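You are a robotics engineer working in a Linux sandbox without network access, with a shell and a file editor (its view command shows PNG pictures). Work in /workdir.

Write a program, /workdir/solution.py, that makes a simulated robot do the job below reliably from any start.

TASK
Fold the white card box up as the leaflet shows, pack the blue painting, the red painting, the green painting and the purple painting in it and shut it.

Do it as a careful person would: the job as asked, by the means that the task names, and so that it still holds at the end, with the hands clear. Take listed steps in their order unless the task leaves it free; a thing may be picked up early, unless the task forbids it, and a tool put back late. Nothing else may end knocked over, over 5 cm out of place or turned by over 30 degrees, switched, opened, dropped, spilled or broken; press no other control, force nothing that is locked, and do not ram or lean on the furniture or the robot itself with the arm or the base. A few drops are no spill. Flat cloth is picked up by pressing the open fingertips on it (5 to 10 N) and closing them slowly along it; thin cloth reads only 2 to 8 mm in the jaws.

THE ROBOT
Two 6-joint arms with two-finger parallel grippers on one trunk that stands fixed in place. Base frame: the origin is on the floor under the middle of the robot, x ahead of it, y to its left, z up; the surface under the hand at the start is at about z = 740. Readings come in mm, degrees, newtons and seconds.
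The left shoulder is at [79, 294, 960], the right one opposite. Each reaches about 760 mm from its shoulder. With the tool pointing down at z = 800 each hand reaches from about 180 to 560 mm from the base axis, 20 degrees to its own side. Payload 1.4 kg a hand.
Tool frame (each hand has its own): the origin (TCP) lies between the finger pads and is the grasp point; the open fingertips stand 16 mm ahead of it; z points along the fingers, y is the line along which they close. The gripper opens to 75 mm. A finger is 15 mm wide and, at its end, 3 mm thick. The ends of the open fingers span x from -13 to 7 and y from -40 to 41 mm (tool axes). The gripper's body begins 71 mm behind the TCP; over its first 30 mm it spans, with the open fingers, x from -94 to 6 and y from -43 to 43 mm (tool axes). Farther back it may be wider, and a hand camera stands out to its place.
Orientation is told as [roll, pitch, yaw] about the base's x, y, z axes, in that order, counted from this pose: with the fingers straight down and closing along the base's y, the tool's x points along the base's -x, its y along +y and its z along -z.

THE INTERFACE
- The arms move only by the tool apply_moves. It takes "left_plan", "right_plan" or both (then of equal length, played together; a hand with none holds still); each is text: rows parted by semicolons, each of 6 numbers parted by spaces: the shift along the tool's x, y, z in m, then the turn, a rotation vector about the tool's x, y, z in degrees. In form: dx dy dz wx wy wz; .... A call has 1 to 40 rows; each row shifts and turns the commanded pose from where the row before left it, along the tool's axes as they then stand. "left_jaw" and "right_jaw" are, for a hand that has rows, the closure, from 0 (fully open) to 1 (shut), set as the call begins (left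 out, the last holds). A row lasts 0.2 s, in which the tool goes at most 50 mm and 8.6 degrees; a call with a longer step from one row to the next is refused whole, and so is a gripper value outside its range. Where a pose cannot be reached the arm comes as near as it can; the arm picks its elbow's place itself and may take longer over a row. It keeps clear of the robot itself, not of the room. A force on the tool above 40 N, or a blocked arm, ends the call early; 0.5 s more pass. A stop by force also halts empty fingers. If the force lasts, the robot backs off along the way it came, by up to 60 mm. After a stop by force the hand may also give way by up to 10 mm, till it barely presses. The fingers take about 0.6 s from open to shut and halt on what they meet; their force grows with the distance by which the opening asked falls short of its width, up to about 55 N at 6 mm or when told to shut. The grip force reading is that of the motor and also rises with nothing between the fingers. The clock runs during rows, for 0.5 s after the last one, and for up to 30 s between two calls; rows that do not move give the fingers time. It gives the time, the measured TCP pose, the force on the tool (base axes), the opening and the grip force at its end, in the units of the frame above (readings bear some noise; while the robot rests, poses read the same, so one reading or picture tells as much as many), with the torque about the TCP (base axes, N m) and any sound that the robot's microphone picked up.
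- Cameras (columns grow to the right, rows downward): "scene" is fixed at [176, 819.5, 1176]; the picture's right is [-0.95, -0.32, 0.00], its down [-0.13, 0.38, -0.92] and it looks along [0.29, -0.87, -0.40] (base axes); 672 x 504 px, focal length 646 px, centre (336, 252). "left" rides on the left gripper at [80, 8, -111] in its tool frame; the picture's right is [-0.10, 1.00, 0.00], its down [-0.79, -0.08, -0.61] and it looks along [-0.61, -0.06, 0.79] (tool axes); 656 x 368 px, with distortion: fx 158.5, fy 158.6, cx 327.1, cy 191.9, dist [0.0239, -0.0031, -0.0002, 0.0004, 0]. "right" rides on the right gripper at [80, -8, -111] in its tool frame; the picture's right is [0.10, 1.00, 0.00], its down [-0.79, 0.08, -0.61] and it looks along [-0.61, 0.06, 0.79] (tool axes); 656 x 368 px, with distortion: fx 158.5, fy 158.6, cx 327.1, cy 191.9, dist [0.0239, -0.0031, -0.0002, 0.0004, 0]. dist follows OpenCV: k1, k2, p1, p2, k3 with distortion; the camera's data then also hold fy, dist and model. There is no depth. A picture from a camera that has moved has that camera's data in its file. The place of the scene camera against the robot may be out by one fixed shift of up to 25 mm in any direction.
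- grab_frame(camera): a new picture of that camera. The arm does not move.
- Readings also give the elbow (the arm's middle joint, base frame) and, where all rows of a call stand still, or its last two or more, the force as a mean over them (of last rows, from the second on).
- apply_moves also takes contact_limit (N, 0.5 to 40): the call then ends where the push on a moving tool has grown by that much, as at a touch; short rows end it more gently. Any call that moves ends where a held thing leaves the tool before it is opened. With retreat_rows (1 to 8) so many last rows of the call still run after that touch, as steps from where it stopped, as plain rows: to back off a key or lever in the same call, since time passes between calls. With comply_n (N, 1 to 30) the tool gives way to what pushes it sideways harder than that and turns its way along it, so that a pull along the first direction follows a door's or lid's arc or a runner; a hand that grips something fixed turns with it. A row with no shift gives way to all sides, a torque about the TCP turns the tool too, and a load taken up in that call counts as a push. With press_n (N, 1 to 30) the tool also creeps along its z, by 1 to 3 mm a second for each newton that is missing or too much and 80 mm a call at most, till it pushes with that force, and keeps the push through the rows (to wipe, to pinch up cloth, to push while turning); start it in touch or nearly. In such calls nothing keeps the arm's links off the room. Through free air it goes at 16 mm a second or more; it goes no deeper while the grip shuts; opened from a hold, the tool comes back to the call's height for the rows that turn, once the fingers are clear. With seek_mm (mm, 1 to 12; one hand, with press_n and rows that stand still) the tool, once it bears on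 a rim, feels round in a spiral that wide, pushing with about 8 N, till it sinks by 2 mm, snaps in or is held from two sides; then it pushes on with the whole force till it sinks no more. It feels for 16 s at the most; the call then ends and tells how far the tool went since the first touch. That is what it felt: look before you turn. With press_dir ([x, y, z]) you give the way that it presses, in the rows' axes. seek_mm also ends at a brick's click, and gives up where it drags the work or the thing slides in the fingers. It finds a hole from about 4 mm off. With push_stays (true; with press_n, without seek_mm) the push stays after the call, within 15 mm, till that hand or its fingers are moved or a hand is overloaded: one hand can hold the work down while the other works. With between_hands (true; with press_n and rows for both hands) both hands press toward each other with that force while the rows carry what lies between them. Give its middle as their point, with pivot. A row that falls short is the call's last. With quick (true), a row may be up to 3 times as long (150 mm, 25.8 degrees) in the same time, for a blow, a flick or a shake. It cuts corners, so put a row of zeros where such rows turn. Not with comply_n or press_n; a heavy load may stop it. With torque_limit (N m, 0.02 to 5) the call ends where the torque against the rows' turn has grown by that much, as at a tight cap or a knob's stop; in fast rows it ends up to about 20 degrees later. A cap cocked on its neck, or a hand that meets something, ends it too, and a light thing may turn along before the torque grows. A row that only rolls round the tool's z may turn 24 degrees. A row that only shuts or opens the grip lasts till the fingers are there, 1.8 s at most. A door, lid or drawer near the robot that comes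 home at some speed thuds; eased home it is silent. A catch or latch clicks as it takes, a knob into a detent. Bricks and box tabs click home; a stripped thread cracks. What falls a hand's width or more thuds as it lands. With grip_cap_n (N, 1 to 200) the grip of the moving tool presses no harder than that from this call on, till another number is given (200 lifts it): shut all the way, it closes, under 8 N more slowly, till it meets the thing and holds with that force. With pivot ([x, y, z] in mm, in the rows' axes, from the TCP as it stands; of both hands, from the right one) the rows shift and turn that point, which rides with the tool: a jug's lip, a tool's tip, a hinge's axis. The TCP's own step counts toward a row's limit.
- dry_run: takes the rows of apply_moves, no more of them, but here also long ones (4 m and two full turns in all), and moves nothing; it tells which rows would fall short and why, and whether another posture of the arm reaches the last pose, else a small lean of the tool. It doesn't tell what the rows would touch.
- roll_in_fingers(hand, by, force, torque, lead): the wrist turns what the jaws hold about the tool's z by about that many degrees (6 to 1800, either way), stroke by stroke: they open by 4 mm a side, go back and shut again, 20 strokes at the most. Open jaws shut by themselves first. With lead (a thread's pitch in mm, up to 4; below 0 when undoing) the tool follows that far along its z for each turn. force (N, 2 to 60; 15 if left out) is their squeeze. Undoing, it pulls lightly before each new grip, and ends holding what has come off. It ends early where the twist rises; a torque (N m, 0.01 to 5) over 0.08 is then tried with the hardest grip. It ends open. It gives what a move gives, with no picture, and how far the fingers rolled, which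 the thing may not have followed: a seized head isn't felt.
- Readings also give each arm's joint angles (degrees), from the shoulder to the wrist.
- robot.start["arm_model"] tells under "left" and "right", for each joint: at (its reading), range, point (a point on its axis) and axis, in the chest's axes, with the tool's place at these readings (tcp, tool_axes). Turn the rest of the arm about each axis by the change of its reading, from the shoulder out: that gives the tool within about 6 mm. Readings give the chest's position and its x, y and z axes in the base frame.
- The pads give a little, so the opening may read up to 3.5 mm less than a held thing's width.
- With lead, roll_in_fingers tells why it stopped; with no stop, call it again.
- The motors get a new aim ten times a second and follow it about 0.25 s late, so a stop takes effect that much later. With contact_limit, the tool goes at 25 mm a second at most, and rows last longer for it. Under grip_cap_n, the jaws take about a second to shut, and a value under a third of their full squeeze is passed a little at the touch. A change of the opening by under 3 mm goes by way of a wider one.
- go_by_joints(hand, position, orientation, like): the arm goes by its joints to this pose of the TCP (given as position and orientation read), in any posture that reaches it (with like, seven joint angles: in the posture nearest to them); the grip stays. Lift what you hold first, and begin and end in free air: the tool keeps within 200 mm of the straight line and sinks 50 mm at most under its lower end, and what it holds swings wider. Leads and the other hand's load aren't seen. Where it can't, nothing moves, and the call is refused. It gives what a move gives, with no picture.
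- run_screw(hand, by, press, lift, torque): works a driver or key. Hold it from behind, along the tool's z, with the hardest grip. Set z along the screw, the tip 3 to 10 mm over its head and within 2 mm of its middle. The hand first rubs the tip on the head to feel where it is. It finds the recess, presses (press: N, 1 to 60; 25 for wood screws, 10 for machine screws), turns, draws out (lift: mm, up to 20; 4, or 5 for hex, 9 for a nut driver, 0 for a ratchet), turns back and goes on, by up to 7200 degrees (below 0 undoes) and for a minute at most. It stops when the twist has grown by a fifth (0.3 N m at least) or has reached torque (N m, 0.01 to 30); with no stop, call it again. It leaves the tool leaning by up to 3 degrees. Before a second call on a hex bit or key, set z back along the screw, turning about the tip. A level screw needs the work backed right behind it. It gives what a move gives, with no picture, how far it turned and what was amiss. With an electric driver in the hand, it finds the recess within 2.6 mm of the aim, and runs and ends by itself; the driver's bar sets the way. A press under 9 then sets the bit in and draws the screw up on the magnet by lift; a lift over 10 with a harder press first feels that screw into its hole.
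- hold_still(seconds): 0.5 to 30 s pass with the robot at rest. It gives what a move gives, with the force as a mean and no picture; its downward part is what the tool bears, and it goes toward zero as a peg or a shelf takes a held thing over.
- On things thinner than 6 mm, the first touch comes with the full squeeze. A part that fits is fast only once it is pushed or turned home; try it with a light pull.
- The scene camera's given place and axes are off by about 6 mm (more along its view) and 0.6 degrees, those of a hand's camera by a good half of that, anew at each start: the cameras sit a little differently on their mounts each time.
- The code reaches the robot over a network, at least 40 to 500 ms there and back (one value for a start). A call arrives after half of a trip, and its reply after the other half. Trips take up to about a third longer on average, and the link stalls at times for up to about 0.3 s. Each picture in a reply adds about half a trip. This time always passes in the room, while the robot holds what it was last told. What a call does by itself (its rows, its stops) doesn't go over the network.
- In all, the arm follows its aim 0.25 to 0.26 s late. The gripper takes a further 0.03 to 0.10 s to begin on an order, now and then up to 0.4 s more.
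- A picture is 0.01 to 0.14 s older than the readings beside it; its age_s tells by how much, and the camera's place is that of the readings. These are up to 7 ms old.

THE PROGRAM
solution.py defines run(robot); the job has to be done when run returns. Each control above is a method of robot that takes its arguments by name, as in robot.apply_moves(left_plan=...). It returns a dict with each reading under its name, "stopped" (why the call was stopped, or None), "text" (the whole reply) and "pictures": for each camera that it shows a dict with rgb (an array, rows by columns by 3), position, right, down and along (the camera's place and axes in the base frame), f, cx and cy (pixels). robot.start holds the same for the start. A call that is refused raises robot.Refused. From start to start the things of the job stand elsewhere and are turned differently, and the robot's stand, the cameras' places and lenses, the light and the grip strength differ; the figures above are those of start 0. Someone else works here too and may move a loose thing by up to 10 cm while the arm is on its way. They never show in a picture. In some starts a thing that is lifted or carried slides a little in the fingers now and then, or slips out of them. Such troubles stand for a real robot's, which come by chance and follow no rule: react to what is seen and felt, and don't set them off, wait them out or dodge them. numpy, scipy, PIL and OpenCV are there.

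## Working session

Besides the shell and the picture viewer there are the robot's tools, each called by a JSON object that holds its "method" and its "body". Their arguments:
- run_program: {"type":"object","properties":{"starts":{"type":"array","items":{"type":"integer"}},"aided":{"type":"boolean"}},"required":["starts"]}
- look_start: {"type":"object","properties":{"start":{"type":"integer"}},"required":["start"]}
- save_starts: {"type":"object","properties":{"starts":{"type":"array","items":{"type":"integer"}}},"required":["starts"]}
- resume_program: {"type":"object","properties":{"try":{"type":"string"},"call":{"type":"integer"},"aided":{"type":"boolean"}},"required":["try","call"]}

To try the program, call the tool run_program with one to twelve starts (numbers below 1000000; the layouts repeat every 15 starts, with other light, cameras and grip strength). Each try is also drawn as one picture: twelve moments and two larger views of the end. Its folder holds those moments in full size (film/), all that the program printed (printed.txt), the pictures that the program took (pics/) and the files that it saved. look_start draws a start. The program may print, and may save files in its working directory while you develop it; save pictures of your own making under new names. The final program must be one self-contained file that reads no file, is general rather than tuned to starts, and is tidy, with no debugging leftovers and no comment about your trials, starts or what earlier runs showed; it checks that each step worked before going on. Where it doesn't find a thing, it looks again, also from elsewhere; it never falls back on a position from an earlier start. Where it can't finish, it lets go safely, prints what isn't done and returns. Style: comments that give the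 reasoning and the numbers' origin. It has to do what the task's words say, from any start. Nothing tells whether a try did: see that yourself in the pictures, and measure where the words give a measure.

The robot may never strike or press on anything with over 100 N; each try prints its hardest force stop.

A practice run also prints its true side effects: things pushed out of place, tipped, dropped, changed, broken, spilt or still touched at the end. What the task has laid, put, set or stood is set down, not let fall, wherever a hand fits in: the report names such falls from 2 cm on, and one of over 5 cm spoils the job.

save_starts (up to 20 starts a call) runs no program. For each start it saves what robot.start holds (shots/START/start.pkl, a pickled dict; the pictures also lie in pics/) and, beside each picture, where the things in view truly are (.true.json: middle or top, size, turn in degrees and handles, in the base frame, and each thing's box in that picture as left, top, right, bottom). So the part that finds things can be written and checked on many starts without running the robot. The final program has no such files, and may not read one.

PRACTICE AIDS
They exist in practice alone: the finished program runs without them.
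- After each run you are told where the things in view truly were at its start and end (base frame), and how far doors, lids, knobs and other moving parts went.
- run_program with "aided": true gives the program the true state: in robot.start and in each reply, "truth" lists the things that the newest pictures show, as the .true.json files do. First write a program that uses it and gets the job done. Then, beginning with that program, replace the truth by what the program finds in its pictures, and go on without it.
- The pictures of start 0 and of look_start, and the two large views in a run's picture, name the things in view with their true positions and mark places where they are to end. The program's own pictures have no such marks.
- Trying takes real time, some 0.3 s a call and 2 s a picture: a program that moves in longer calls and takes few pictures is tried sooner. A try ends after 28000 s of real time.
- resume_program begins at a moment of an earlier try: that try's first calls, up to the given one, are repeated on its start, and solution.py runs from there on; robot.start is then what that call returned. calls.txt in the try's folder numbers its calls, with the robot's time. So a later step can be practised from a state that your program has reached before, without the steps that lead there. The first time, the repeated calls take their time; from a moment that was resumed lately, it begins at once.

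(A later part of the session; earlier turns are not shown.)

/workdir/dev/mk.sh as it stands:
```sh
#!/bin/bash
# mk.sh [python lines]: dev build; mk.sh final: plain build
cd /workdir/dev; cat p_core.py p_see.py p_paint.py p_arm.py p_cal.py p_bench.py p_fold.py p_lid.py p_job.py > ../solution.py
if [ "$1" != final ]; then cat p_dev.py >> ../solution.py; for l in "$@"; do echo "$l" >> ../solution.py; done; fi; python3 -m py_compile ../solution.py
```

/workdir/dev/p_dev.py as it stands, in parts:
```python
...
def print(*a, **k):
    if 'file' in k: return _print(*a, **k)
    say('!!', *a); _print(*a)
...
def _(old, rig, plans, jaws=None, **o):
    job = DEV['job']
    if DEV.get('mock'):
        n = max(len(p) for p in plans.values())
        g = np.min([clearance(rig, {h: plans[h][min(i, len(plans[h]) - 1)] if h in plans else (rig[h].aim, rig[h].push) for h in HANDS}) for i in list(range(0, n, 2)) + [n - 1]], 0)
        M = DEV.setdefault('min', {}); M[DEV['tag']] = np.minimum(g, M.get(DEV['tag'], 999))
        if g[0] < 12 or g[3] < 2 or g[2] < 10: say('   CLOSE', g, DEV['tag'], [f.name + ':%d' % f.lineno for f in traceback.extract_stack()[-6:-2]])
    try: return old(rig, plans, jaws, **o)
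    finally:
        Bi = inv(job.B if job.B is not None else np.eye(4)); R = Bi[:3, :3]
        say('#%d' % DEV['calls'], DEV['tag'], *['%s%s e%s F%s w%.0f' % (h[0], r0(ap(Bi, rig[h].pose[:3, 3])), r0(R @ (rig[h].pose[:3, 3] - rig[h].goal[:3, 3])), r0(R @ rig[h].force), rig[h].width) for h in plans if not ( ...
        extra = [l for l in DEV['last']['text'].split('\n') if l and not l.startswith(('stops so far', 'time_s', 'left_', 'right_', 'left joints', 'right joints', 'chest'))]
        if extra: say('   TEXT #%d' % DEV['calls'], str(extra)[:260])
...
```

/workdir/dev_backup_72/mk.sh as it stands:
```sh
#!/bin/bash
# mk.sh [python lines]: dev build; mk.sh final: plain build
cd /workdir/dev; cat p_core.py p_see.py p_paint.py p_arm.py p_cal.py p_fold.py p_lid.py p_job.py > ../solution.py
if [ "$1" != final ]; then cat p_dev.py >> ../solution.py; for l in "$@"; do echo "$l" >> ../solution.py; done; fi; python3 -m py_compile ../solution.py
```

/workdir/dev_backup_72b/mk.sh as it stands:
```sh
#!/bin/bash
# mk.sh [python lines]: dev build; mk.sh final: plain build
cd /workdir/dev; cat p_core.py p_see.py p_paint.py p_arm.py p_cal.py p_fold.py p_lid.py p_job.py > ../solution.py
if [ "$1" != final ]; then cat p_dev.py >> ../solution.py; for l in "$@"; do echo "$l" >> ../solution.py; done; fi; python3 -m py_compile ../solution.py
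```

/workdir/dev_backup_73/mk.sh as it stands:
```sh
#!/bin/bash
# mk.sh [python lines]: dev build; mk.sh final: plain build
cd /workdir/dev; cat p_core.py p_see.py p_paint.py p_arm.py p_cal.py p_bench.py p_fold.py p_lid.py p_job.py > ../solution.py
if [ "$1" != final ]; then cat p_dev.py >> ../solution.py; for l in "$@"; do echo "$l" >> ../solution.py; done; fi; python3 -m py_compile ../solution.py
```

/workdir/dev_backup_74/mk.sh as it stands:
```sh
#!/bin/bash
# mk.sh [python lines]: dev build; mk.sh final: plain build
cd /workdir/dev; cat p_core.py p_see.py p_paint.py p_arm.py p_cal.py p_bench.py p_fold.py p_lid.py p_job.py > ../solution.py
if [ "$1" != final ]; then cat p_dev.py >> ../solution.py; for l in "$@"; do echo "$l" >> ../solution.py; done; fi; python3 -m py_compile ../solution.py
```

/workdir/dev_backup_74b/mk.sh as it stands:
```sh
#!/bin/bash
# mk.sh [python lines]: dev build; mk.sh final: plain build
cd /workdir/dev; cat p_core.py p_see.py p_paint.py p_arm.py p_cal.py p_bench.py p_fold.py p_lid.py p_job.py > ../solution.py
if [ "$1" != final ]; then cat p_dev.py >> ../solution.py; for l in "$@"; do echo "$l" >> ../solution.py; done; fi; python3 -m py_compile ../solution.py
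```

```bash
cd /workdir; sed -n 130,260p dev/p_arm.py; cat dev/p_job.py
```

```text
    def links(self):
        """The links' angles. The load on them shows in how far the joints lag beyond their friction."""
        lag = inverse(self.hand, self.told)[0] - self.q - self.bias
        return self.q + self.give(self.q, self.slack, STIFFNESS * (lag - np.clip(lag, -self.band, self.band)))

    @property
    def pose(self):
        """Where the fingertips truly are."""
        return self.model(self.links, self.errors)

    @property
    def goal(self):
        """Where they were meant to be."""
        return self.model(self.aim + self.give(self.aim, self.way, self.effort(self.aim, self.push)), self.errors)

    def joints(self, G, push=np.zeros(6)):
        """The joint readings at which the fingertips truly are at G, and the room left to the joints' ends."""
        q, room = inverse(self.hand, inv(self.stand(self.errors)) @ G)
        q = q - self.errors[:6]
        q = q - self.give(q, self.way, self.effort(q, push))
        return q, min(room, joint_room(q))

    def room(self, G):
        """Degrees to spare at G; 3 mm from the robot's stand count as one."""
        q, room = self.joints(G)
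        return min(room, trunk_room(self.hand, q) / 3 - 3)

    def bearable(self, q, push, stuck=False):
        """The push, cut down (sideways first) to what the controller lets pass, if need be with the arm `stuck` where it is.

        It calls an arm blocked once the command lies 28 degrees of a joint or 80 mm beyond it; under load it allows 50 mm and
        4 mm a newton, up to 150 mm. Some 20 mm of that are kept in hand.
        """
        pushes = push * np.clip(np.linspace(0, 2, 81)[:, None] - [1, 1, 0, 1, 1, 1], 0, 1)
        turn = self.effort(q, pushes.T).T / STIFFNESS + stuck * (q - self.q)
        lag = np.linalg.norm(turn @ jacobian(self.hand, q)[:3].T, axis=1)
        allowed = np.clip(30 + 4 * np.linalg.norm(pushes[:, :3], axis=1), 62, 128) + 8 * stuck
        return pushes[np.flatnonzero((lag < allowed) & (np.abs(turn).max(1) < 25)).max(initial=0)]

    def hardest(self, G):
        """The greatest upright force that can be asked for at G."""
        return self.bearable(self.joints(G)[0], np.r_[40 * Z, 0, 0, 0])[2]

    def order(self, q, push):
        """The pose to command so that the joints come to rest at q while the fingertips exert `push`."""
        free = q + self.effort(q, push) / STIFFNESS
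        self.way = np.clip(self.way + (free - self.aim - self.effort(self.aim, self.push) / STIFFNESS) / 0.12, -1, 1)
        self.aim, self.push = q, push
        q = np.clip(free + self.band * self.way + self.bias + self.trim, LIMITS[:, 0] + 1.5, LIMITS[:, 1] - 1.5)
        q[2] = max(q[2], 24.0)  # The arm is straight at 14 degrees, where the controller might flip the elbow.
        return forward(self.hand, q)[0]

    def learn(self):
        """After a long free move, what is left of the error tunes the friction and weight terms."""
        error = np.clip(self.aim - self.q + self.trim, -0.6, 0.6)
        self.band = np.clip(self.band + 0.12 * error * self.way, 0.6 * DEAD_BAND, 1.6 * DEAD_BAND)
        self.bias = np.clip(self.bias + 0.2 * error, -0.8, 0.8)


class Rig:
    """Both arms, moved in true poses of the point between their fingertips."""

    def __init__(self, robot):
        self.robot, self.heard = robot, ''
        self.arms = {hand: Arm(hand, robot.start) for hand in HANDS}

    def __getitem__(self, hand):
        return self.arms[hand]

    def play(self, plans, jaws=None, **options):
        """Runs lists of (joint angles, push), split up where a row would pass 50 mm or 8.6 degrees, in calls of 40 rows."""
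        count = max(len(plan) for plan in plans.values())
        plans = {h: plan + plan[-1:] * (count - len(plan)) for h, plan in plans.items()}
        orders = {h: [self[h].told] + [self[h].order(*aim) for aim in plan] for h, plan in plans.items()}
        steps = []
        for i in range(count):
            rows = [row(*poses[i:i + 2]) for poses in orders.values()]
            n = int(np.ceil(max(max(np.linalg.norm(d) / 48, np.linalg.norm(w) / 8.3, 1e-6) for d, w in rows)))
            steps += [{h: blend(*poses[i:i + 2], (k + 1) / n) for h, poses in orders.items()} for k in range(n)]
        for part in (steps[first:first + 40] for first in range(0, len(steps), 40)):
            call = dict(options)
            for hand in plans:
                poses = [self[hand].told] + [step[hand] for step in part]
                rows = ('%.6f %.6f %.6f %.4f %.4f %.4f' % (*d / 1000, *w) for d, w in map(row, poses, poses[1:]))
                call[hand + '_plan'] = ';'.join(rows)
                if jaws and hand in jaws:
                    call[hand + '_jaw'] = float(np.clip(1 - jaws[hand] / OPEN, 0, 1))
            reply = self.robot.apply_moves(**call)
            self.heard += reply['text']
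            for hand, arm in self.arms.items():
                arm.told = part[-1].get(hand, arm.told)
                arm.read(reply)
            if reply['stopped'] or 'out of reach' in reply['text']:
                for hand, arm in self.arms.items():
                    arm.halt(hand in plans)
                raise (Slip if 'left the tool' in reply['text'] else Trouble)(reply['stopped'] or 'a place is out of reach')

    def joints_at(self, hand, G, push=np.zeros(6)):
        """The joint angles for G. A few degrees short will do, as the orders are cut to the joints' ranges."""
        q, room = self[hand].joints(G, push)
        if room < -4:
            raise Trouble('a place is out of the %s arm\'s reach' % hand)
        return q

    def move(self, paths, jaws=None, mm=10.0, deg=5.0, rest=0, **options):
        """Straight lines through each hand's waypoints, by at most `mm`, `deg` and 2.5 N a row; then `rest` rows of standing."""
        paths = {h: [waypoint(w) for w in (path if isinstance(path, list) else [path])] for h, path in paths.items()}
        plans, here = {h: [] for h in paths}, {h: (self[h].goal, self[h].push) for h in paths}

        def rows(A, a, B, b):
            turn = np.linalg.norm(rotvec(A[:3, :3].T @ B[:3, :3]))
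            return int(np.ceil(max(np.linalg.norm(B[:3, 3] - A[:3, 3]) / mm, turn / deg, np.linalg.norm(b[:3] - a[:3]) / 2.5, 1e-6)))
        for i in range(max(len(path) for path in paths.values())):
            there = {h: path[min(i, len(path) - 1)] for h, path in paths.items()}
            n = max(rows(*here[h], *there[h]) for h in paths)
            for h, t in itertools.product(paths, np.arange(1, n + 1) / n):
                push = here[h][1] * (1 - t) + there[h][1] * t
                q = self.joints_at(h, blend(here[h][0], there[h][0], t), push)
                plans[h].append((q, self[h].bearable(q, push)))
            here = there
        self.play({h: plan + plan[-1:] * rest for h, plan in plans.items()}, jaws, **options)

    def press(self, paths, jaws=None, **options):
        """A move that folds card. A panel that leaves a finger makes the controller stop, so the move is then taken up again."""
        ends = {h: path[-1] if isinstance(path, list) else path for h, path in paths.items()}
        for way in (paths, ends, ends):
            with contextlib.suppress(Slip):
                self.move(way, jaws, **options)
                break

    def grip(self, hand, G, force, width):


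# ------------------------------------------------------------------------------------------------------------------- the job

# Each painting's x and z in the box: two stacks of two, with room for the wings beside them and for the fingers between them.
STACKS = {'blue': (-33, CARD), 'red': (33, CARD), 'green': (-33, CARD + PAINTING[2]), 'purple': (33, CARD + PAINTING[2])}


def work_width(x):
    """How far to each side the card swings at this distance from the robot, on its way between the places where it is worked."""
    return 305 if x < 465 else 330


class Job(Maker, Packer):
    """The steps in the leaflet's order. Each takes the next piece of its work in hand, and returns whether none was left.

    For each step the box is brought to a place (x, y, yaw) at which both arms reach their parts and keep clear of each other.
    """

    def there(self, x, y, yaw, mm=14, deg=6):
        """Whether the box is at this place; if not, it is taken there. The more goes that takes, the less exact it need be."""
        target, ease = flat_pose(x, y, yaw), np.interp(self.tries[x, y, yaw], [1, 4], [1, 2.2])
        if gone(self.B, target, 0) < mm * ease and abs(wrap(yaw_of(self.B) - yaw)) < deg * ease:
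            return True
        self.tries[x, y, yaw] += 1
        if max(self.angles[name] for name in SIDES) > 60:
            self.carry(target)
        else:
            self.drag(target)
        return False

    def short(self, name, good, enough):
        """Whether a crease wants more work. After two goes at it, less will do."""
        return self.angles[name] < (good if self.tries[name] < 2 else enough)

    def find_box(self):
        found = self.B is not None
        if not found:
            self.calibrate()
        return found

    def make_room(self):
        """Sets the paintings that are in the card's way down at the sides, the outermost first."""
        poses = {colour: self.seek(colour) for colour in STACKS}
        near = [colour for colour, P in poses.items() if np.abs(ap(P, CORNERS)[:, 1]).min() < work_width(P[0, 3])]
        if near:
            colour = max(near, key=lambda colour: abs(poses[colour][1, 3]))
            self.shift_painting(colour, self.free_spot(colour))
        return not near

    def free_spot(self, colour):
        """A place just outside the card's way, as other things may stand farther out, with room for the fingers round it."""
        P = self.paintings[colour]
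        others = [Q[:3, 3] for name, Q in self.paintings.items() if name != colour]
        card = np.vstack(outlines(placed(self.B, self.angles)))

        def merit(spot):
            room = min(cdist([spot], others).min() - 100, cdist([spot], card).min() - 75, 0)
            return 10 * room - 0.3 * spot[0] - 0.2 * np.linalg.norm(spot - P[:3, 3])
        spots = (np.array([x, (work_width(x) + 40) * np.sign(P[1, 3]), TABLE]) for x in range(345, 591, 35))
        return tf(None, max(spots, key=merit))

    def raise_pair(self, names, name, edge, width, along, strength, end):
        """The next move in raising two opposite panels: both are cracked, in turn, while they still lie flat; then one is folded."""
        flat = [pair for pair in (names, names[::-1]) if not self.gapes(pair[0]) and self.angles[pair[1]] < 15]
        if flat:
            pair = min(flat, key=self.tries.__getitem__)
            self.tries[pair] += 1
            self.crack(*pair, edge, width, along)
        else:
            # The other hand holds in line with the push, lest the box turn, and clear of the opposite panel when that is up.
            spots = self.spots(self.crease(name, along), np.array([-36, -42, -48]) - width / 2, [0])
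            self.fold(name, edge, strength, end, spots, along, firm=10)
            self.unsure += [(panel,) for panel in names if panel != name and self.angles[panel] > 15]

    def raise_sides(self):
        """The sides are worked where the blank lies, unless that is far from the middle; its lid's end is kept on the bench."""
        low = [name for name in SIDES if self.short(name, 81, 74)]
        place = (400, 0, -90) if yaw_of(self.B) < 0 else (435, 0, 90)
        if low and (any(map(self.gapes, SIDES)) or self.there(*place, 70, 22)):
            name = low[0]
            self.raise_pair(SIDES, name, edge=43.1, width=183, along=0, strength=4.0, end=156 if self.tries[name] else 154)
            # A side that is pressed over lays its ears on the flat card, which bends them backward.
            if self.angles[name] > 60:
                for ear in (ears[SIDES.index(name)] for ears in (EARS, HEELS)):
                    self.angles[ear] = -15.0
                    self.unsure.append((ear,))
        return not low

    def turn_ears(self):
        """The front wall will push the ears square, but the heels must stay so by themselves for the back wall to pass them."""
        low = [(name, end, place) for ear, heel, place in zip(EARS, HEELS, ((432, 55, -138), (432, -55, -42)))
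               for name, end, good, enough in ((ear, 164, 78, 70), (heel, 175, 87, 83)) if self.short(name, good, enough)]
        if low:
            name, end, place = low[0]
            if self.there(*place):
                self.tuck(name, end)
        return not low

    def lock_front(self):
        """The front is locked if it stays upright by itself and has clicked, or has stayed so through three more seatings."""
        upright, place = self.angles['front'] > 82, (385, -50, 5)
        if upright and (self.clicked or self.tries['reseat'] > 2):
            self.angles.update(front=89.5, top=82, inner=98, sideR=89, sideL=89, earR=89.6, earL=89.6)
            self.hidden = ('front', 'top', 'inner', *SIDES, *EARS)
            return True
        if self.clicked:
            # It has sprung open again, so its creases are to be looked at afresh.
            self.clicked, self.angles['top'] = False, 47
            self.expect(front=51, inner=50)
        elif upright:
            if self.there(*place, 25, 10):
                self.tries['reseat'] += 1
                self.reseat_front()
        elif self.angles['top'] > 25:
            if self.held or self.there(*place):
                self.roll_front()
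        elif self.gapes('front'):
            if self.held or self.there(*place):
                self.crease_roll()
        elif self.there(412, 85, -52):
            self.heave('front', [(30, -86), (45, -86)], 'left', 34)
        return False

    def raise_wings(self):
        """The wings must stay upright by themselves to pass inside the side walls, so they are pressed right flat."""
        low = [name for name in WINGS if self.short(name, 86, 80)]
        if low and self.there(310, 0, -90, 20):
            self.raise_pair(WINGS, low[0], edge=35.2, width=174, along=189, strength=4.4, end=174)
        return not low

    def raise_flap(self):
        """The flap is left at about 50 degrees: its spring against the front wall is what keeps the lid shut."""
        low = self.short('flap', 38, 30)
        if low and self.there(430, -180, 18, 20, 8):
            if self.gapes('flap'):
                self.fold('flap', 35.7, 3.6, 100, [(x, 160) for x in (-30, 0, 30)], upright=22)
            else:
                self.heave('flap', [(x, 254) for x in (-30, 0, 30)], 'right', 42)
        return not low

    def crease_back(self):
        low = self.short('back', 28, 20)
        if low and self.there(430, -180, 18, 25, 10):
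            self.raise_back()
        return not low

    def pack(self):
        """The box is packed with its lid away from the robot, where that is in neither hand's way.

        A painting counts as packed once the looks at it and at the box agree that it lies at its place.
        """
        if not self.packed and not self.crease_back():
            return False
        for colour in list(STACKS)[len(self.packed):]:
            x, z = STACKS[colour]
            target = self.B @ tf(rot(Z, 90), [x, 2, z])
            if colour not in self.paintings or gone(self.paintings[colour], target, PAINTING[0] / 2) > 20:
                if self.there(420, 0, -90, 25, 10):
                    self.shift_painting(colour, target)
                return False
            self.packed.append(colour)
        return True

    def close(self):
        """The box is shut if its lid is seen to stay level with the hands off; only the tucked flap holds it so."""
        if self.angles['back'] > 78 and self.angles['back'] + self.angles['lid'] > 174:
            return True
        if self.angles['flap'] > 75:
            # It has sprung open again, so its creases are to be looked at afresh.
            self.expect(back=self.angles['back'], lid=self.angles['lid'])
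            self.expect(flap=52)
        elif self.there(400, -40, 0, 18):
            self.shut()
        return False

    def finish(self, step, goes):
        """Repeats a step until it has nothing left to do, looking at the box after each go."""
        folding, troubled = step not in (self.find_box, self.make_room, self.pack, self.close), False
        for _ in range(goes):
            try:
                if troubled:
                    self.recover()
                    troubled = False
                if (not folding or self.make_room()) and step():
                    return
                if step != self.make_room:
                    self.look()
            except Moved:
                continue
            except Trouble as trouble:
                print('Trying again, as %s.' % trouble)
                troubled = True
        raise Trouble('it did not work in %d goes' % goes)

    def recover(self):
        """Frees the hands and takes stock of the box and the loose paintings."""
        self.back_off()
        if self.B is not None:
            self.look()
            self.notice(set(HUES) - set(self.packed))


def run(robot):
    job = Job(robot)
    # Each step is allowed about three times the goes that it needs when nothing goes wrong.
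    steps = [('find the box', job.find_box, 6), ('move the paintings aside', job.make_room, 15),
             ('fold the side walls up', job.raise_sides, 18), ('turn the ears in', job.turn_ears, 24),
             ('roll the front wall over', job.lock_front, 21), ('fold the wings up', job.raise_wings, 18),
             ('fold the flap up', job.raise_flap, 14), ('crease the back wall', job.crease_back, 8),
             ('pack the paintings', job.pack, 20), ('shut the box', job.close, 12)]
    try:
        while steps:
            job.finish(*steps[0][1:])
            del steps[0]
        print('The box is folded, packed and shut.')
    except (Trouble, robot.Refused) as trouble:
        print('Not done: %s (%s).' % ('; '.join(what for what, _, _ in steps), trouble))
        with contextlib.suppress(robot.Refused):
            job.back_off()
    with contextlib.suppress(Trouble, robot.Refused):
        job.travel(PARK, BOTH_OPEN)
```

```bash
cd /workdir; for s in 104 110 112 105; do echo $s; ls runs/088_start$s/pics | grep png | sort -n | sed 's/.png//; s/_left/l/; s/_right/r/; s/_scene/S/' | tr '\n' ' '; echo; done
```

```text
104
000l 000r 000S 001l 002r 006l 008l 011l 013l 016l 018l 021l 025r 027r 030r 032r 035r 037r 040r 044l 045l 046r 047l 049r 052l 064l 067l 069l 085l 088r 101r 103r 114r 116l 117r 135l 136r 138l 139r 157l 158r 160l 161r 189l 190r 193l 194r 219l 220r 223l 224r 231l 232r 236l 237r 249l 250r 253l 254r 266l 267r 269l 270r 277l 278r 281l 282r 294l 295r 298l 299r 311l 312r 314l 315r 321l 322r 325l 326r 339l 340r 343l 344r 350l 351r 353l 354r 367l 368r 395l 396r 400l 401r 407l 408r 411l 412r 418l 419r 421l 422r 438l 439r 441l 442r 457l 458r 461l 462r 485l 486r 489l 490r 514l 515r 518l 519r 525l 526r 528l 529r 543l 544r 546l 547r 557l 558r 559l 560r 564l 565r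 590l 591r 593l 594r 610l 611r 613l 614r 621l 622r 624l 638l 639l 640r 642r 655r 656l 657r 659l 674l 675l 676r 678r 694r 695l 696r 698l 699r 705l 706r 708l 709r 734l 735r 
110
000l 000r 000S 001l 002r 006l 008l 011l 013l 016l 018l 021l 025r 027r 030r 032r 035r 037r 040r 044l 045l 046r 047l 049r 051l 063l 066l 078l 081r 092r 094r 105r 108l 109r 115l 116r 118l 119r 136l 137r 140l 141r 158l 159r 162l 163r 191l 192r 194l 195r 223l 224r 226l 227r 235l 236r 238l 239r 246l 247r 250l 251r 263l 264r 267l 268r 280l 281r 284l 285r 290l 291r 293l 294r 301l 302r 304l 305r 317l 318r 320l 321r 333l 334r 336l 337r 344l 345r 347l 348r 361l 362r 364l 365r 372l 373r 375l 376r 389l 390r 394l 395r 399l 400r 403l 404r 431l 432r 436l 437r 444l 445r 447l 448r 454l 455r 457l 458r 474l 475r 477l 478r 494l 495r 497l 498r 508l 509r 510l 511r 515l 516r 540l 541r 543l 544r 569l 570r 572l 573r 580l 581r 583l 584r 596l 597r 599l 600r 622l 623r 625l 626r 643l 644r 646l 647r 653l 654r 656l 670l 671l 672r 674r 686r 687l 688r 690l 702l 703l 704r 706r 717r 718l 719r 721l 722r 728l 729r 731l 732r 757l 758r 
112
000l 000r 000S 001l 002r 006l 008l 011l 013l 016l 018l 021l 025r 028r 030r 033r 035r 038r 041r 045l 046l 048r 049l 050r 053l 064l 067r 079r 082r 093r 096l 111l 114l 115r 132l 133r 136l 137r 154l 155r 157l 158r 170l 171r 172l 173r 177l 178r 195l 196r 199l 200r 226l 227r 230l 231r 257l 258r 260l 261r 268l 269r 272l 273r 285l 286r 289l 290r 302l 303r 305l 306r 313l 314r 317l 318r 330l 331r 333l 335r 346l 347r 350l 351r 357l 358r 360l 361r 375l 376r 378l 379r 386l 387r 389l 390r 403l 404r 431l 432r 435l 436r 443l 444r 446l 447r 463l 464r 466l 467r 482l 483r 486l 487r 510l 511r 514l 515r 539l 540r 543l 544r 556l 557r 559l 560r 567l 568r 570l 571r 584l 585r 587l 588r 611l 612r 614l 615r 632l 633r 635l 636r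 642l 643r 646l 657l 658l 659r 661r 674r 675l 676r 678l 694l 695l 696r 698r 713r 714l 715r 717l 718r 726l 727r 729l 730r 754l 755r 758l 759r 
105
000l 000r 000S 001l 002r 006l 008l 011l 013l 016l 018l 021l 025r 027r 030r 032r 035r 037r 040r 044l 045l 046r 048l 049r 052l 054l 057l 072l 073r 074l 075r 080l 091l 093r 104r 107r 119r 122l 123r 129l 130r 132l 133r 151l 152r 154l 155r 172l 173r 175l 176r 202l 203r 205l 206r 232l 233r 235l 236r 249l 250r 252l 253r 261l 262r 266l 267r 279l 280r 282l 283r 296l 297r 299l 300r 306l 307r 310l 311r 323l 324r 326l 327r 339l 340r 342l 343r 350l 351r 353l 354r 368l 369r 371l 372r 378l 379r 381l 382r 395l 396r 423l 424r 428l 429r 436l 437r 439l 440r 455l 456r 458l 459r 475l 476r 478l 479r 504l 505r 507l 508r 532l 533r 535l 536r 543l 544r 546l 547r 560l 561r 564l 565r 589l 590r 592l 593r 610l 611r 613l 614r 621l 622r 624l 625r 627l 628r 635l 636r 638l 650l 651l 652r 654r 666r 667l 668r 670l 682l 683l 684r 686r 697r 698l 699r 701l 702r 708l 709r 711l 712r 737l 738r 
```

```bash
cd /workdir/dev
mkdir -p ../dev_backup_88; cp p_*.py ../dev_backup_88/
sed -i 's/ for h in plans if not (job.held and job.held\[0\] == h and len(plans) > 1)\], truth_line())/ + " P%s" % r0(R @ rig[h].push[:3]) for h in plans], truth_line())/' p_dev.py
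grep -n "say('#%d' % DEV" p_dev.py | cut -c1-400; ./mk.sh "DEV['until']='raise_sides'"
```

```text
63:        say('#%d' % DEV['calls'], DEV['tag'], *['%s%s e%s F%s w%.0f' % (h[0], r0(ap(Bi, rig[h].pose[:3, 3])), r0(R @ (rig[h].pose[:3, 3] - rig[h].goal[:3, 3])), r0(R @ rig[h].force), rig[h].width) + " P%s" % r0(R @ rig[h].push[:3]) for h in plans], truth_line())
```

{"method": "run_program", "body": {"starts": [112], "aided": true}}

```text
start 112: the program ran to its end; ended at 430 s after 227 calls; force stops 0; side effects: none; picture: runs/089_start112/film.png
truly, at the start (base frame, mm): white card box middle [393.0, 11.0, 741.0], turned -110.0 degrees; blue painting middle [491.0, 309.0, 748.0], turned -37.0 degrees; white card box inside top [395.0, 11.0, 743.0], turned -110.0 degrees; red painting middle [422.0, -237.0, 748.0], turned 59.0 degrees; green painting middle [634.0, 142.0, 748.0], turned -37.0 degrees; purple painting middle [321.0, -185.0, 748.0], turned 87.0 degrees; white card box right side middle [355.0, -95.0, 741.0], turned to 0.0 degrees (shut 90.0, open 0.0); white card box right back ear middle [439.0, -126.0, 741.0], turned to 0.0 degrees (shut 90.0, open 0.0); white card box right front ear middle [268.0, -63.0, 741.0], turned to -0.0 degrees (shut 90.0, open 0.0); white card box left front ear middle [345.0, 149.0, 741.0], turned to -0.0 degrees (shut 90.0, open 0.0); white card box wall top middle [285.0, 51.0, 741.0], turned to -0.0 degrees (shut 90.0, open 0.0); white card box inner wall middle [262.0, 60.0, 741.0], turned to -0.0 degrees (shut 90.0, open 0.0); white card box front wall middle [308.0, 43.0, 741.0], turned to -0.0 degrees (shut 90.0, open 0.0); white card box right lid wing middle [526.0, -147.0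, 741.0], turned to 0.0 degrees (shut 90.0, open 0.0); white card box left side middle [432.0, 118.0, 741.0], turned to 0.0 degrees (shut 90.0, open 0.0); white card box back wall middle [479.0, -20.0, 741.0], turned to -0.0 degrees (shut 90.0, open 0.0)
truly, at the end (base frame, mm): white card box middle [394.0, 11.0, 741.0], turned -110.0 degrees; blue painting middle [350.0, 346.0, 748.0], turned 0.0 degrees; white card box inside top [395.0, 10.0, 743.0], turned -110.0 degrees; red painting middle [353.0, -345.0, 748.0], turned -1.0 degrees; green painting middle [457.0, 346.0, 748.0], turned 1.0 degrees; purple painting middle [456.0, -344.0, 748.0], turned 0.0 degrees; white card box left side middle [426.0, 98.0, 763.0], turned to 87.0 degrees (shut 90.0, open 0.0); white card box right back ear middle [444.0, -114.0, 762.0], turned to -12.3 degrees (shut 90.0, open 0.0); white card box right side middle [361.0, -78.0, 763.0], turned to 82.6 degrees (shut 90.0, open 0.0); white card box left back ear middle [512.0, 75.0, 762.0], turned to -21.4 degrees (shut 90.0, open 0.0); white card box back wall middle [479.0, -21.0, 742.0], turned to 0.1 degrees (shut 90.0, open 0.0); white card box left front ear middle [344.0, 138.0, 762.0], turned to -21.4 degrees (shut 90.0, open 0.0); white card box right lid wing middle [526.0, -148.0, 742.0], turned to 1.3 degrees (shut 90.0, open 0.0); white card box right front ear middle [273.0, -52.0, 762.0], turned to -12.3 degrees (shut 90.0, open 0.0); white card box lid middle [559.0, -50.0, 742.0], turned to -0.1 degrees (shut 90.0, open 0.0); white card box front wall middle [308.0, 42.0, 742.0], turned to 0.2 degrees (shut 90.0, open 0.0)
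truly, parts that move: white card box right side turns from 90 (shut) to 0 (open) degrees: 0 at the start, -0.1 to 147.4 on the way, 82.6 at the end; white card box right back ear turns from 90 (shut) to 0 (open) degrees: 0 at the start, -29 to 0.2 on the way, -12.3 at the end; white card box right front ear turns from 90 (shut) to 0 (open) degrees: -0 at the start, -29.1 to 0.2 on the way, -12.3 at the end; white card box left front ear turns from 90 (shut) to 0 (open) degrees: -0 at the start, -38.1 to 0.1 on the way, -21.4 at the end; white card box wall top turns from 90 (shut) to 0 (open) degrees: -0 at the start, -0 to -0 on the way, -0 at the end; white card box inner wall turns from 90 (shut) to 0 (open) degrees: -0 at the start, -0 to -0 on the way, -0 at the end; white card box front wall turns from 90 (shut) to 0 (open) degrees: -0 at the start, -0 to 1.2 on the way, 0.2 at the end; white card box right lid wing turns from 90 (shut) to 0 (open) degrees: 0 at the start, 0 to 1.3 on the way, 1.3 at the end
Trying again, as the card slipped off the fingertip.
```

```bash
cd /workdir; cp solution_final_88.py solution.py; grep "fold:side" runs/089_start112/log.txt | cut -c1-210 | head -40; sed -n 150,172p runs/088_start112/calls.txt
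```

```text
== #151 t285 cpu20 fold:sideR
#152 fold:sideR r[132 -1 59] e[1 -1 0] F[0 -1 1] w30 P[0 0 0] l[-48 1 65] e[0 1 -1] F[0 1 0] w0 P[0 0 0] 
#155 fold:sideR l[-49 0 8] e[1 -1 -1] F[0 0 2] w0 P[0 0 0] 
#156 fold:sideR l[-48 0 7] e[2 -1 0] F[0 0 21] w0 P[0 0 -20] 
#157 fold:sideR r[131 -1 13] e[0 -1 0] F[0 0 1] w30 P[0 0 0] 
#158 fold:sideR r[133 -3 9] e[3 -3 0] F[1 0 8] w30 P[0 0 -3] 
#159 fold:sideR r[116 0 9] e[-2 0 1] F[7 0 2] w30 P[-6 0 -3] l[-47 -1 6] e[3 -2 0] F[-3 0 21] w0 P[3 0 -20] sideR=11
#160 fold:sideR r[109 0 28] e[-8 0 9] F[6 -1 -2] w30 P[-6 0 3] l[-47 -1 6] e[2 -1 0] F[-4 -1 21] w0 P[3 0 -20] sideR=40
#161 fold:sideR r[98 0 19] e[5 0 -2] F[5 0 1] w30 P[-5 0 -1] l[-47 0 6] e[0 0 0] F[-2 0 21] w0 P[3 0 -20] sideR=45
#162 fold:sideR r[87 0 21] e[0 0 1] F[6 -1 -1] w30 P[-5 0 0] l[-47 -1 6] e[1 -1 0] F[-1 1 21] w0 P[3 0 -20] sideR=62
#163 fold:sideR r[81 0 19] e[-1 0 1] F[5 0 1] w30 P[-4 0 0] l[-47 -1 6] e[2 -1 0] F[-2 -1 22] w0 P[2 0 -20] sideR=79
#164 fold:sideR r[79 0 18] e[0 0 0] F[6 -1 0] w30 P[-4 0 0] l[-47 -2 6] e[2 -2 0] F[-1 -1 22] w0 P[2 0 -20] sideR=85
#165 fold:sideR r[98 0 21] e[0 1 0] F[-1 1 -1] w30 P[0 0 0] l[-48 -1 6] e[1 -2 0] F[0 -1 21] w0 P[0 0 -20] sideR=45
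#166 fold:sideR r[113 1 28] e[0 0 1] F[0 1 -1] w30 P[0 0 0] l[-48 -1 6] e[1 -2 0] F[1 0 22] w0 P[0 0 -20] sideR=43
#167 fold:sideR r[99 -1 33] e[5 -1 -2] F[4 -1 1] w30 P[-1 0 0] l[-48 -1 6] e[3 -2 0] F[-1 0 21] w0 P[0 0 -20] sideR=56
#168 fold:sideR r[90 0 38] e[0 0 1] F[2 -1 -1] w30 P[-2 0 1] l[-47 -1 6] e[3 -2 0] F[-2 -1 22] w0 P[1 0 -20] sideR=70
#169 fold:sideR r[80 -1 39] e[1 -1 0] F[5 -1 0] w30 P[-4 0 0] l[-47 -1 6] e[2 -1 0] F[-3 -1 22] w0 P[2 0 -20] sideR=88
#170 fold:sideR r[69 0 39] e[0 -1 0] F[3 0 0] w30 P[-4 0 -1] l[-47 0 6] e[2 -1 0] F[-2 -1 21] w0 P[2 0 -20] sideR=107
#171 fold:sideR r[59 0 36] e[1 1 0] F[3 -1 2] w30 P[-4 0 -2] l[-47 -2 5] e[1 -3 -1] F[-3 0 22] w0 P[2 0 -20] sideR=124
#172 fold:sideR r[52 -2 32] e[2 -1 3] F[4 0 5] w30 P[-3 0 -3] l[-47 -1 6] e[1 -1 0] F[-1 0 21] w0 P[2 0 -20] sideR=136 heelR=-4 earR=-4
#173 fold:sideR r[50 -1 29] e[1 -3 4] F[8 -1 11] w30 P[-7 0 -8] l[-47 -1 6] e[4 -2 0] F[-3 0 21] w0 P[3 0 -20] sideR=143 heelR=-18 earR=-18
#174 fold:sideR r[48 -1 27] e[1 -2 2] F[8 2 14] w30 P[-8 0 -11] l[-47 -2 5] e[2 -2 -1] F[-5 0 22] w0 P[4 0 -20] sideR=147 heelR=-29 earR=-29
#175 fold:sideR r[100 -1 77] e[0 0 1] F[0 0 -2] w30 P[0 0 0] l[-47 -1 6] e[0 -1 0] F[0 -1 21] w0 P[0 0 -20] sideR=83 heelR=-12 earR=-12
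#176 fold:sideR l[-49 2 26] e[0 2 1] F[0 0 0] w0 P[0 0 0] 
#177 fold:sideR l[-50 3 79] e[-1 2 2] F[0 1 -1] w0 P[0 0 0] 
== #179 t338 cpu22 fold:sideL
#180 fold:sideL l[-133 3 61] e[-2 2 2] F[0 -1 1] w30 P[0 0 0] r[48 2 68] e[0 0 1] F[0 0 1] w0 P[0 0 0] 
#183 fold:sideL r[50 -1 9] e[1 0 0] F[1 0 1] w0 P[0 0 0] 
#184 fold:sideL r[50 -4 5] e[1 -4 -1] F[0 0 19] w0 P[0 0 -17] 
#185 fold:sideL l[-132 0 14] e[-1 1 1] F[-1 0 1] w30 P[0 0 0] 
#186 fold:sideL l[-132 0 8] e[-2 1 0] F[-1 1 5] w30 P[0 0 -3] 
#187 fold:sideL l[-114 -2 9] e[6 -1 1] F[-6 2 1] w30 P[6 0 -3] r[50 -4 5] e[1 -3 0] F[1 1 13] w0 P[-3 0 -17] 
#188 fold:sideL l[-107 -2 28] e[10 -1 9] F[-5 1 -3] w30 P[6 0 3] r[50 -4 5] e[2 -3 -1] F[2 0 15] w0 P[-3 0 -17] sideL=37
#189 fold:sideL l[-99 -1 19] e[-8 0 -2] F[-7 -1 0] w30 P[5 0 -1] r[50 -4 5] e[2 -3 -1] F[2 0 17] w0 P[-2 0 -17] sideL=41
#190 fold:sideL l[-88 -1 17] e[0 0 -3] F[-4 1 -1] w30 P[5 0 -1] r[50 -4 5] e[1 -2 -1] F[1 1 16] w0 P[-3 0 -17] sideL=54
#191 fold:sideL l[-80 -1 16] e[2 0 -2] F[-3 1 -4] w30 P[4 0 1] r[50 -4 5] e[2 -3 -1] F[2 -1 20] w0 P[-2 0 -17] sideL=74
#192 fold:sideL l[-100 -1 20] e[-2 0 -1] F[0 -3 0] w30 P[0 0 0] r[50 -4 5] e[1 -4 -1] F[0 -1 18] w0 P[0 0 -17] sideL=43
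#193 fold:sideL l[-115 -5 23] e[0 -4 -3] F[1 -1 -1] w30 P[0 0 0] r[50 -4 5] e[1 -4 -1] F[0 -1 19] w0 P[0 0 -17] sideL=36
#194 fold:sideL l[-101 -3 34] e[-6 -1 0] F[-3 1 1] w30 P[1 0 0] r[50 -4 5] e[1 -4 -1] F[-1 -2 19] w0 P[0 0 -17] sideL=52
#195 fold:sideL l[-95 -3 36] e[-4 -2 0] F[-3 0 -1] w30 P[2 0 1] r[50 -5 5] e[1 -5 -1] F[1 -1 14] w0 P[-1 0 -17] sideL=61
150 285.6 s apply_moves
151 286.8 s apply_moves
152 288.5 s apply_moves
153 289.8 s apply_moves
154 291.3 s apply_moves
155 293.1 s apply_moves
156 294.8 s apply_moves
157 296.5 s apply_moves
158 298.5 s apply_moves
159 302.2 s apply_moves
160 305.3 s apply_moves
161 307.0 s apply_moves
162 307.4 s grab_frame
163 308.0 s grab_frame
164 313.4 s apply_moves
165 313.8 s grab_frame
166 314.4 s grab_frame
167 317.0 s apply_moves
168 319.7 s apply_moves
169 321.8 s apply_moves
170 323.1 s apply_moves
171 324.9 s apply_moves
172 326.6 s apply_moves
```

```bash
cd /workdir; sed -n 143,149p runs/088_start112/calls.txt; cat > solution.py <<'E'
def run(robot):
    print(robot.start['text'])
    for t in robot.start.get('truth', []):
        if 'side' in t['name'] or t['name'] == 'white card box':
            print(t['name'], t.get('now'), t.get('centre'), t.get('tilt'))
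E
```

```text
143 275.5 s apply_moves
144 276.6 s go_by_joints
145 277.6 s go_by_joints
146 278.0 s grab_frame
147 278.6 s grab_frame
148 281.2 s apply_moves
149 283.5 s apply_moves
```

{"method": "resume_program", "body": {"try": "088_start112", "call": 158, "aided": true}}

```text
start 112: the program ran to its end; ended at 299 s after 0 calls; force stops 1, the hardest at 40 N; side effects: art box right side is still touched; art box left side is still touched; picture: runs/090_start112/film.png
truly, at the start (base frame, mm): white card box middle [393.0, 11.0, 741.0], turned -110.0 degrees; blue painting middle [491.0, 309.0, 748.0], turned -37.0 degrees; white card box inside top [395.0, 11.0, 743.0], turned -110.0 degrees; red painting middle [422.0, -237.0, 748.0], turned 59.0 degrees; green painting middle [634.0, 142.0, 748.0], turned -37.0 degrees; purple painting middle [321.0, -185.0, 748.0], turned 87.0 degrees; white card box right side middle [355.0, -95.0, 741.0], turned to 0.0 degrees (shut 90.0, open 0.0); white card box right back ear middle [439.0, -126.0, 741.0], turned to 0.0 degrees (shut 90.0, open 0.0); white card box right front ear middle [268.0, -63.0, 741.0], turned to -0.0 degrees (shut 90.0, open 0.0); white card box left front ear middle [345.0, 149.0, 741.0], turned to -0.0 degrees (shut 90.0, open 0.0); white card box wall top middle [285.0, 51.0, 741.0], turned to -0.0 degrees (shut 90.0, open 0.0); white card box inner wall middle [262.0, 60.0, 741.0], turned to -0.0 degrees (shut 90.0, open 0.0); white card box front wall middle [308.0, 43.0, 741.0], turned to -0.0 degrees (shut 90.0, open 0.0); white card box right lid wing middle [526.0, -147.0, 741.0], turned to 0.0 degrees (shut 90.0, open 0.0); white card box left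 side middle [432.0, 118.0, 741.0], turned to 0.0 degrees (shut 90.0, open 0.0); white card box back wall middle [479.0, -20.0, 741.0], turned to -0.0 degrees (shut 90.0, open 0.0)
truly, at the end (base frame, mm): white card box middle [386.0, 2.0, 788.0], turned -109.0 degrees; blue painting middle [351.0, 345.0, 748.0], turned 0.0 degrees; white card box inside top [387.0, 1.0, 789.0], turned -109.0 degrees; red painting middle [353.0, -346.0, 748.0], turned -1.0 degrees; green painting middle [456.0, 345.0, 748.0], turned 1.0 degrees; purple painting middle [454.0, -344.0, 748.0], turned 0.0 degrees; white card box right side middle [352.0, -93.0, 742.0], turned to 29.4 degrees (shut 90.0, open 0.0); white card box left side middle [416.0, 88.0, 851.0], turned to 25.8 degrees (shut 90.0, open 0.0); white card box right back ear middle [438.0, -123.0, 742.0], turned to 0.2 degrees (shut 90.0, open 0.0); white card box right front ear middle [265.0, -62.0, 742.0], turned to 0.1 degrees (shut 90.0, open 0.0); white card box left back ear middle [501.0, 58.0, 851.0], turned to 0.5 degrees (shut 90.0, open 0.0); white card box left front ear middle [329.0, 119.0, 851.0], turned to 0.1 degrees (shut 90.0, open 0.0); white card box back wall middle [471.0, -30.0, 790.0], turned to 8.0 degrees (shut 90.0, open 0.0); white card box front wall middle [300.0, 32.0, 788.0], turned to 0.6 degrees (shut 90.0, open 0.0); white card box wall top middle [277.0, 40.0, 788.0], turned to -0.0 degrees (shut 90.0, open 0.0); white card box inner wall middle [254.0, 48.0, 788.0], turned to -0.0 degrees (shut 90.0, open 0.0)
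truly, parts that move: white card box right side turns from 90 (shut) to 0 (open) degrees: 0 at the start, -0.1 to 29.4 on the way, 29.4 at the end; white card box right back ear turns from 90 (shut) to 0 (open) degrees: 0 at the start, 0 to 0.2 on the way, 0.2 at the end; white card box right front ear turns from 90 (shut) to 0 (open) degrees: -0 at the start, -0 to 0.1 on the way, 0.1 at the end; white card box left front ear turns from 90 (shut) to 0 (open) degrees: -0 at the start, -0.3 to 0.1 on the way, 0.1 at the end; white card box wall top turns from 90 (shut) to 0 (open) degrees: -0 at the start, -0 to -0 on the way, -0 at the end; white card box inner wall turns from 90 (shut) to 0 (open) degrees: -0 at the start, -0 to -0 on the way, -0 at the end; white card box front wall turns from 90 (shut) to 0 (open) degrees: -0 at the start, -0 to 1.1 on the way, 0.6 at the end; white card box right lid wing turns from 90 (shut) to 0 (open) degrees: 0 at the start, 0 to 1.3 on the way, 1.2 at the end
time_s: 298.5
left_position: [412.0, 75.5, 880.1]
left_orientation: [-10.7, -1.0, -20.7]
left_wrist_force: [2.3, 4.1, 0.9]
left_torque: [0.1, -0.07, 0.01]
left_gripper_width: 45.2
left_finger_force: 1.9
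left_joint angles: [27.7, 43.1, 0.0, 68.5, 66.1, 79.5, 7.0]
left_elbow: [237.1, 206.9, 1152.9]
right_position: [348.1, -85.4, 759.2]
right_orientation: [8.1, 3.5, -40.6]
right_wrist_force: [-0.2, -1.3, 15.4]
right_torque: [-0.11, -0.02, -0.02]
right_gripper_width: 0.0
right_finger_force: 40.8
right_joint angles: [27.2, 34.8, 0.0, 115.3, 23.7, 83.7, 68.5]
right_elbow: [212.0, -221.8, 1176.9]
left joints allow a turn about the tool's z of: [130.0, -110.0]
right joints allow a turn about the tool's z of: [40.0, -200.0]
chest position: [-0.1, 0.3, 959.9]
chest axes: [[1.0, 0.0, 0.0002], [0.0, 1.0, -0.0001], [-0.0002, 0.0001, 1.0]]
stops so far: 1, the hardest at 40 N
white card box None [386.0, 2.0, 788.0] 30
white card box inside None None None
white card box right side 29.4 [352.0, -93.0, 742.0] None
white card box left side 25.8 [416.0, 88.0, 851.0] None
```

```bash
cd /workdir/dev; ./mk.sh final; cmp ../solution.py ../solution_final_88.py && echo same
```

```text
same
```

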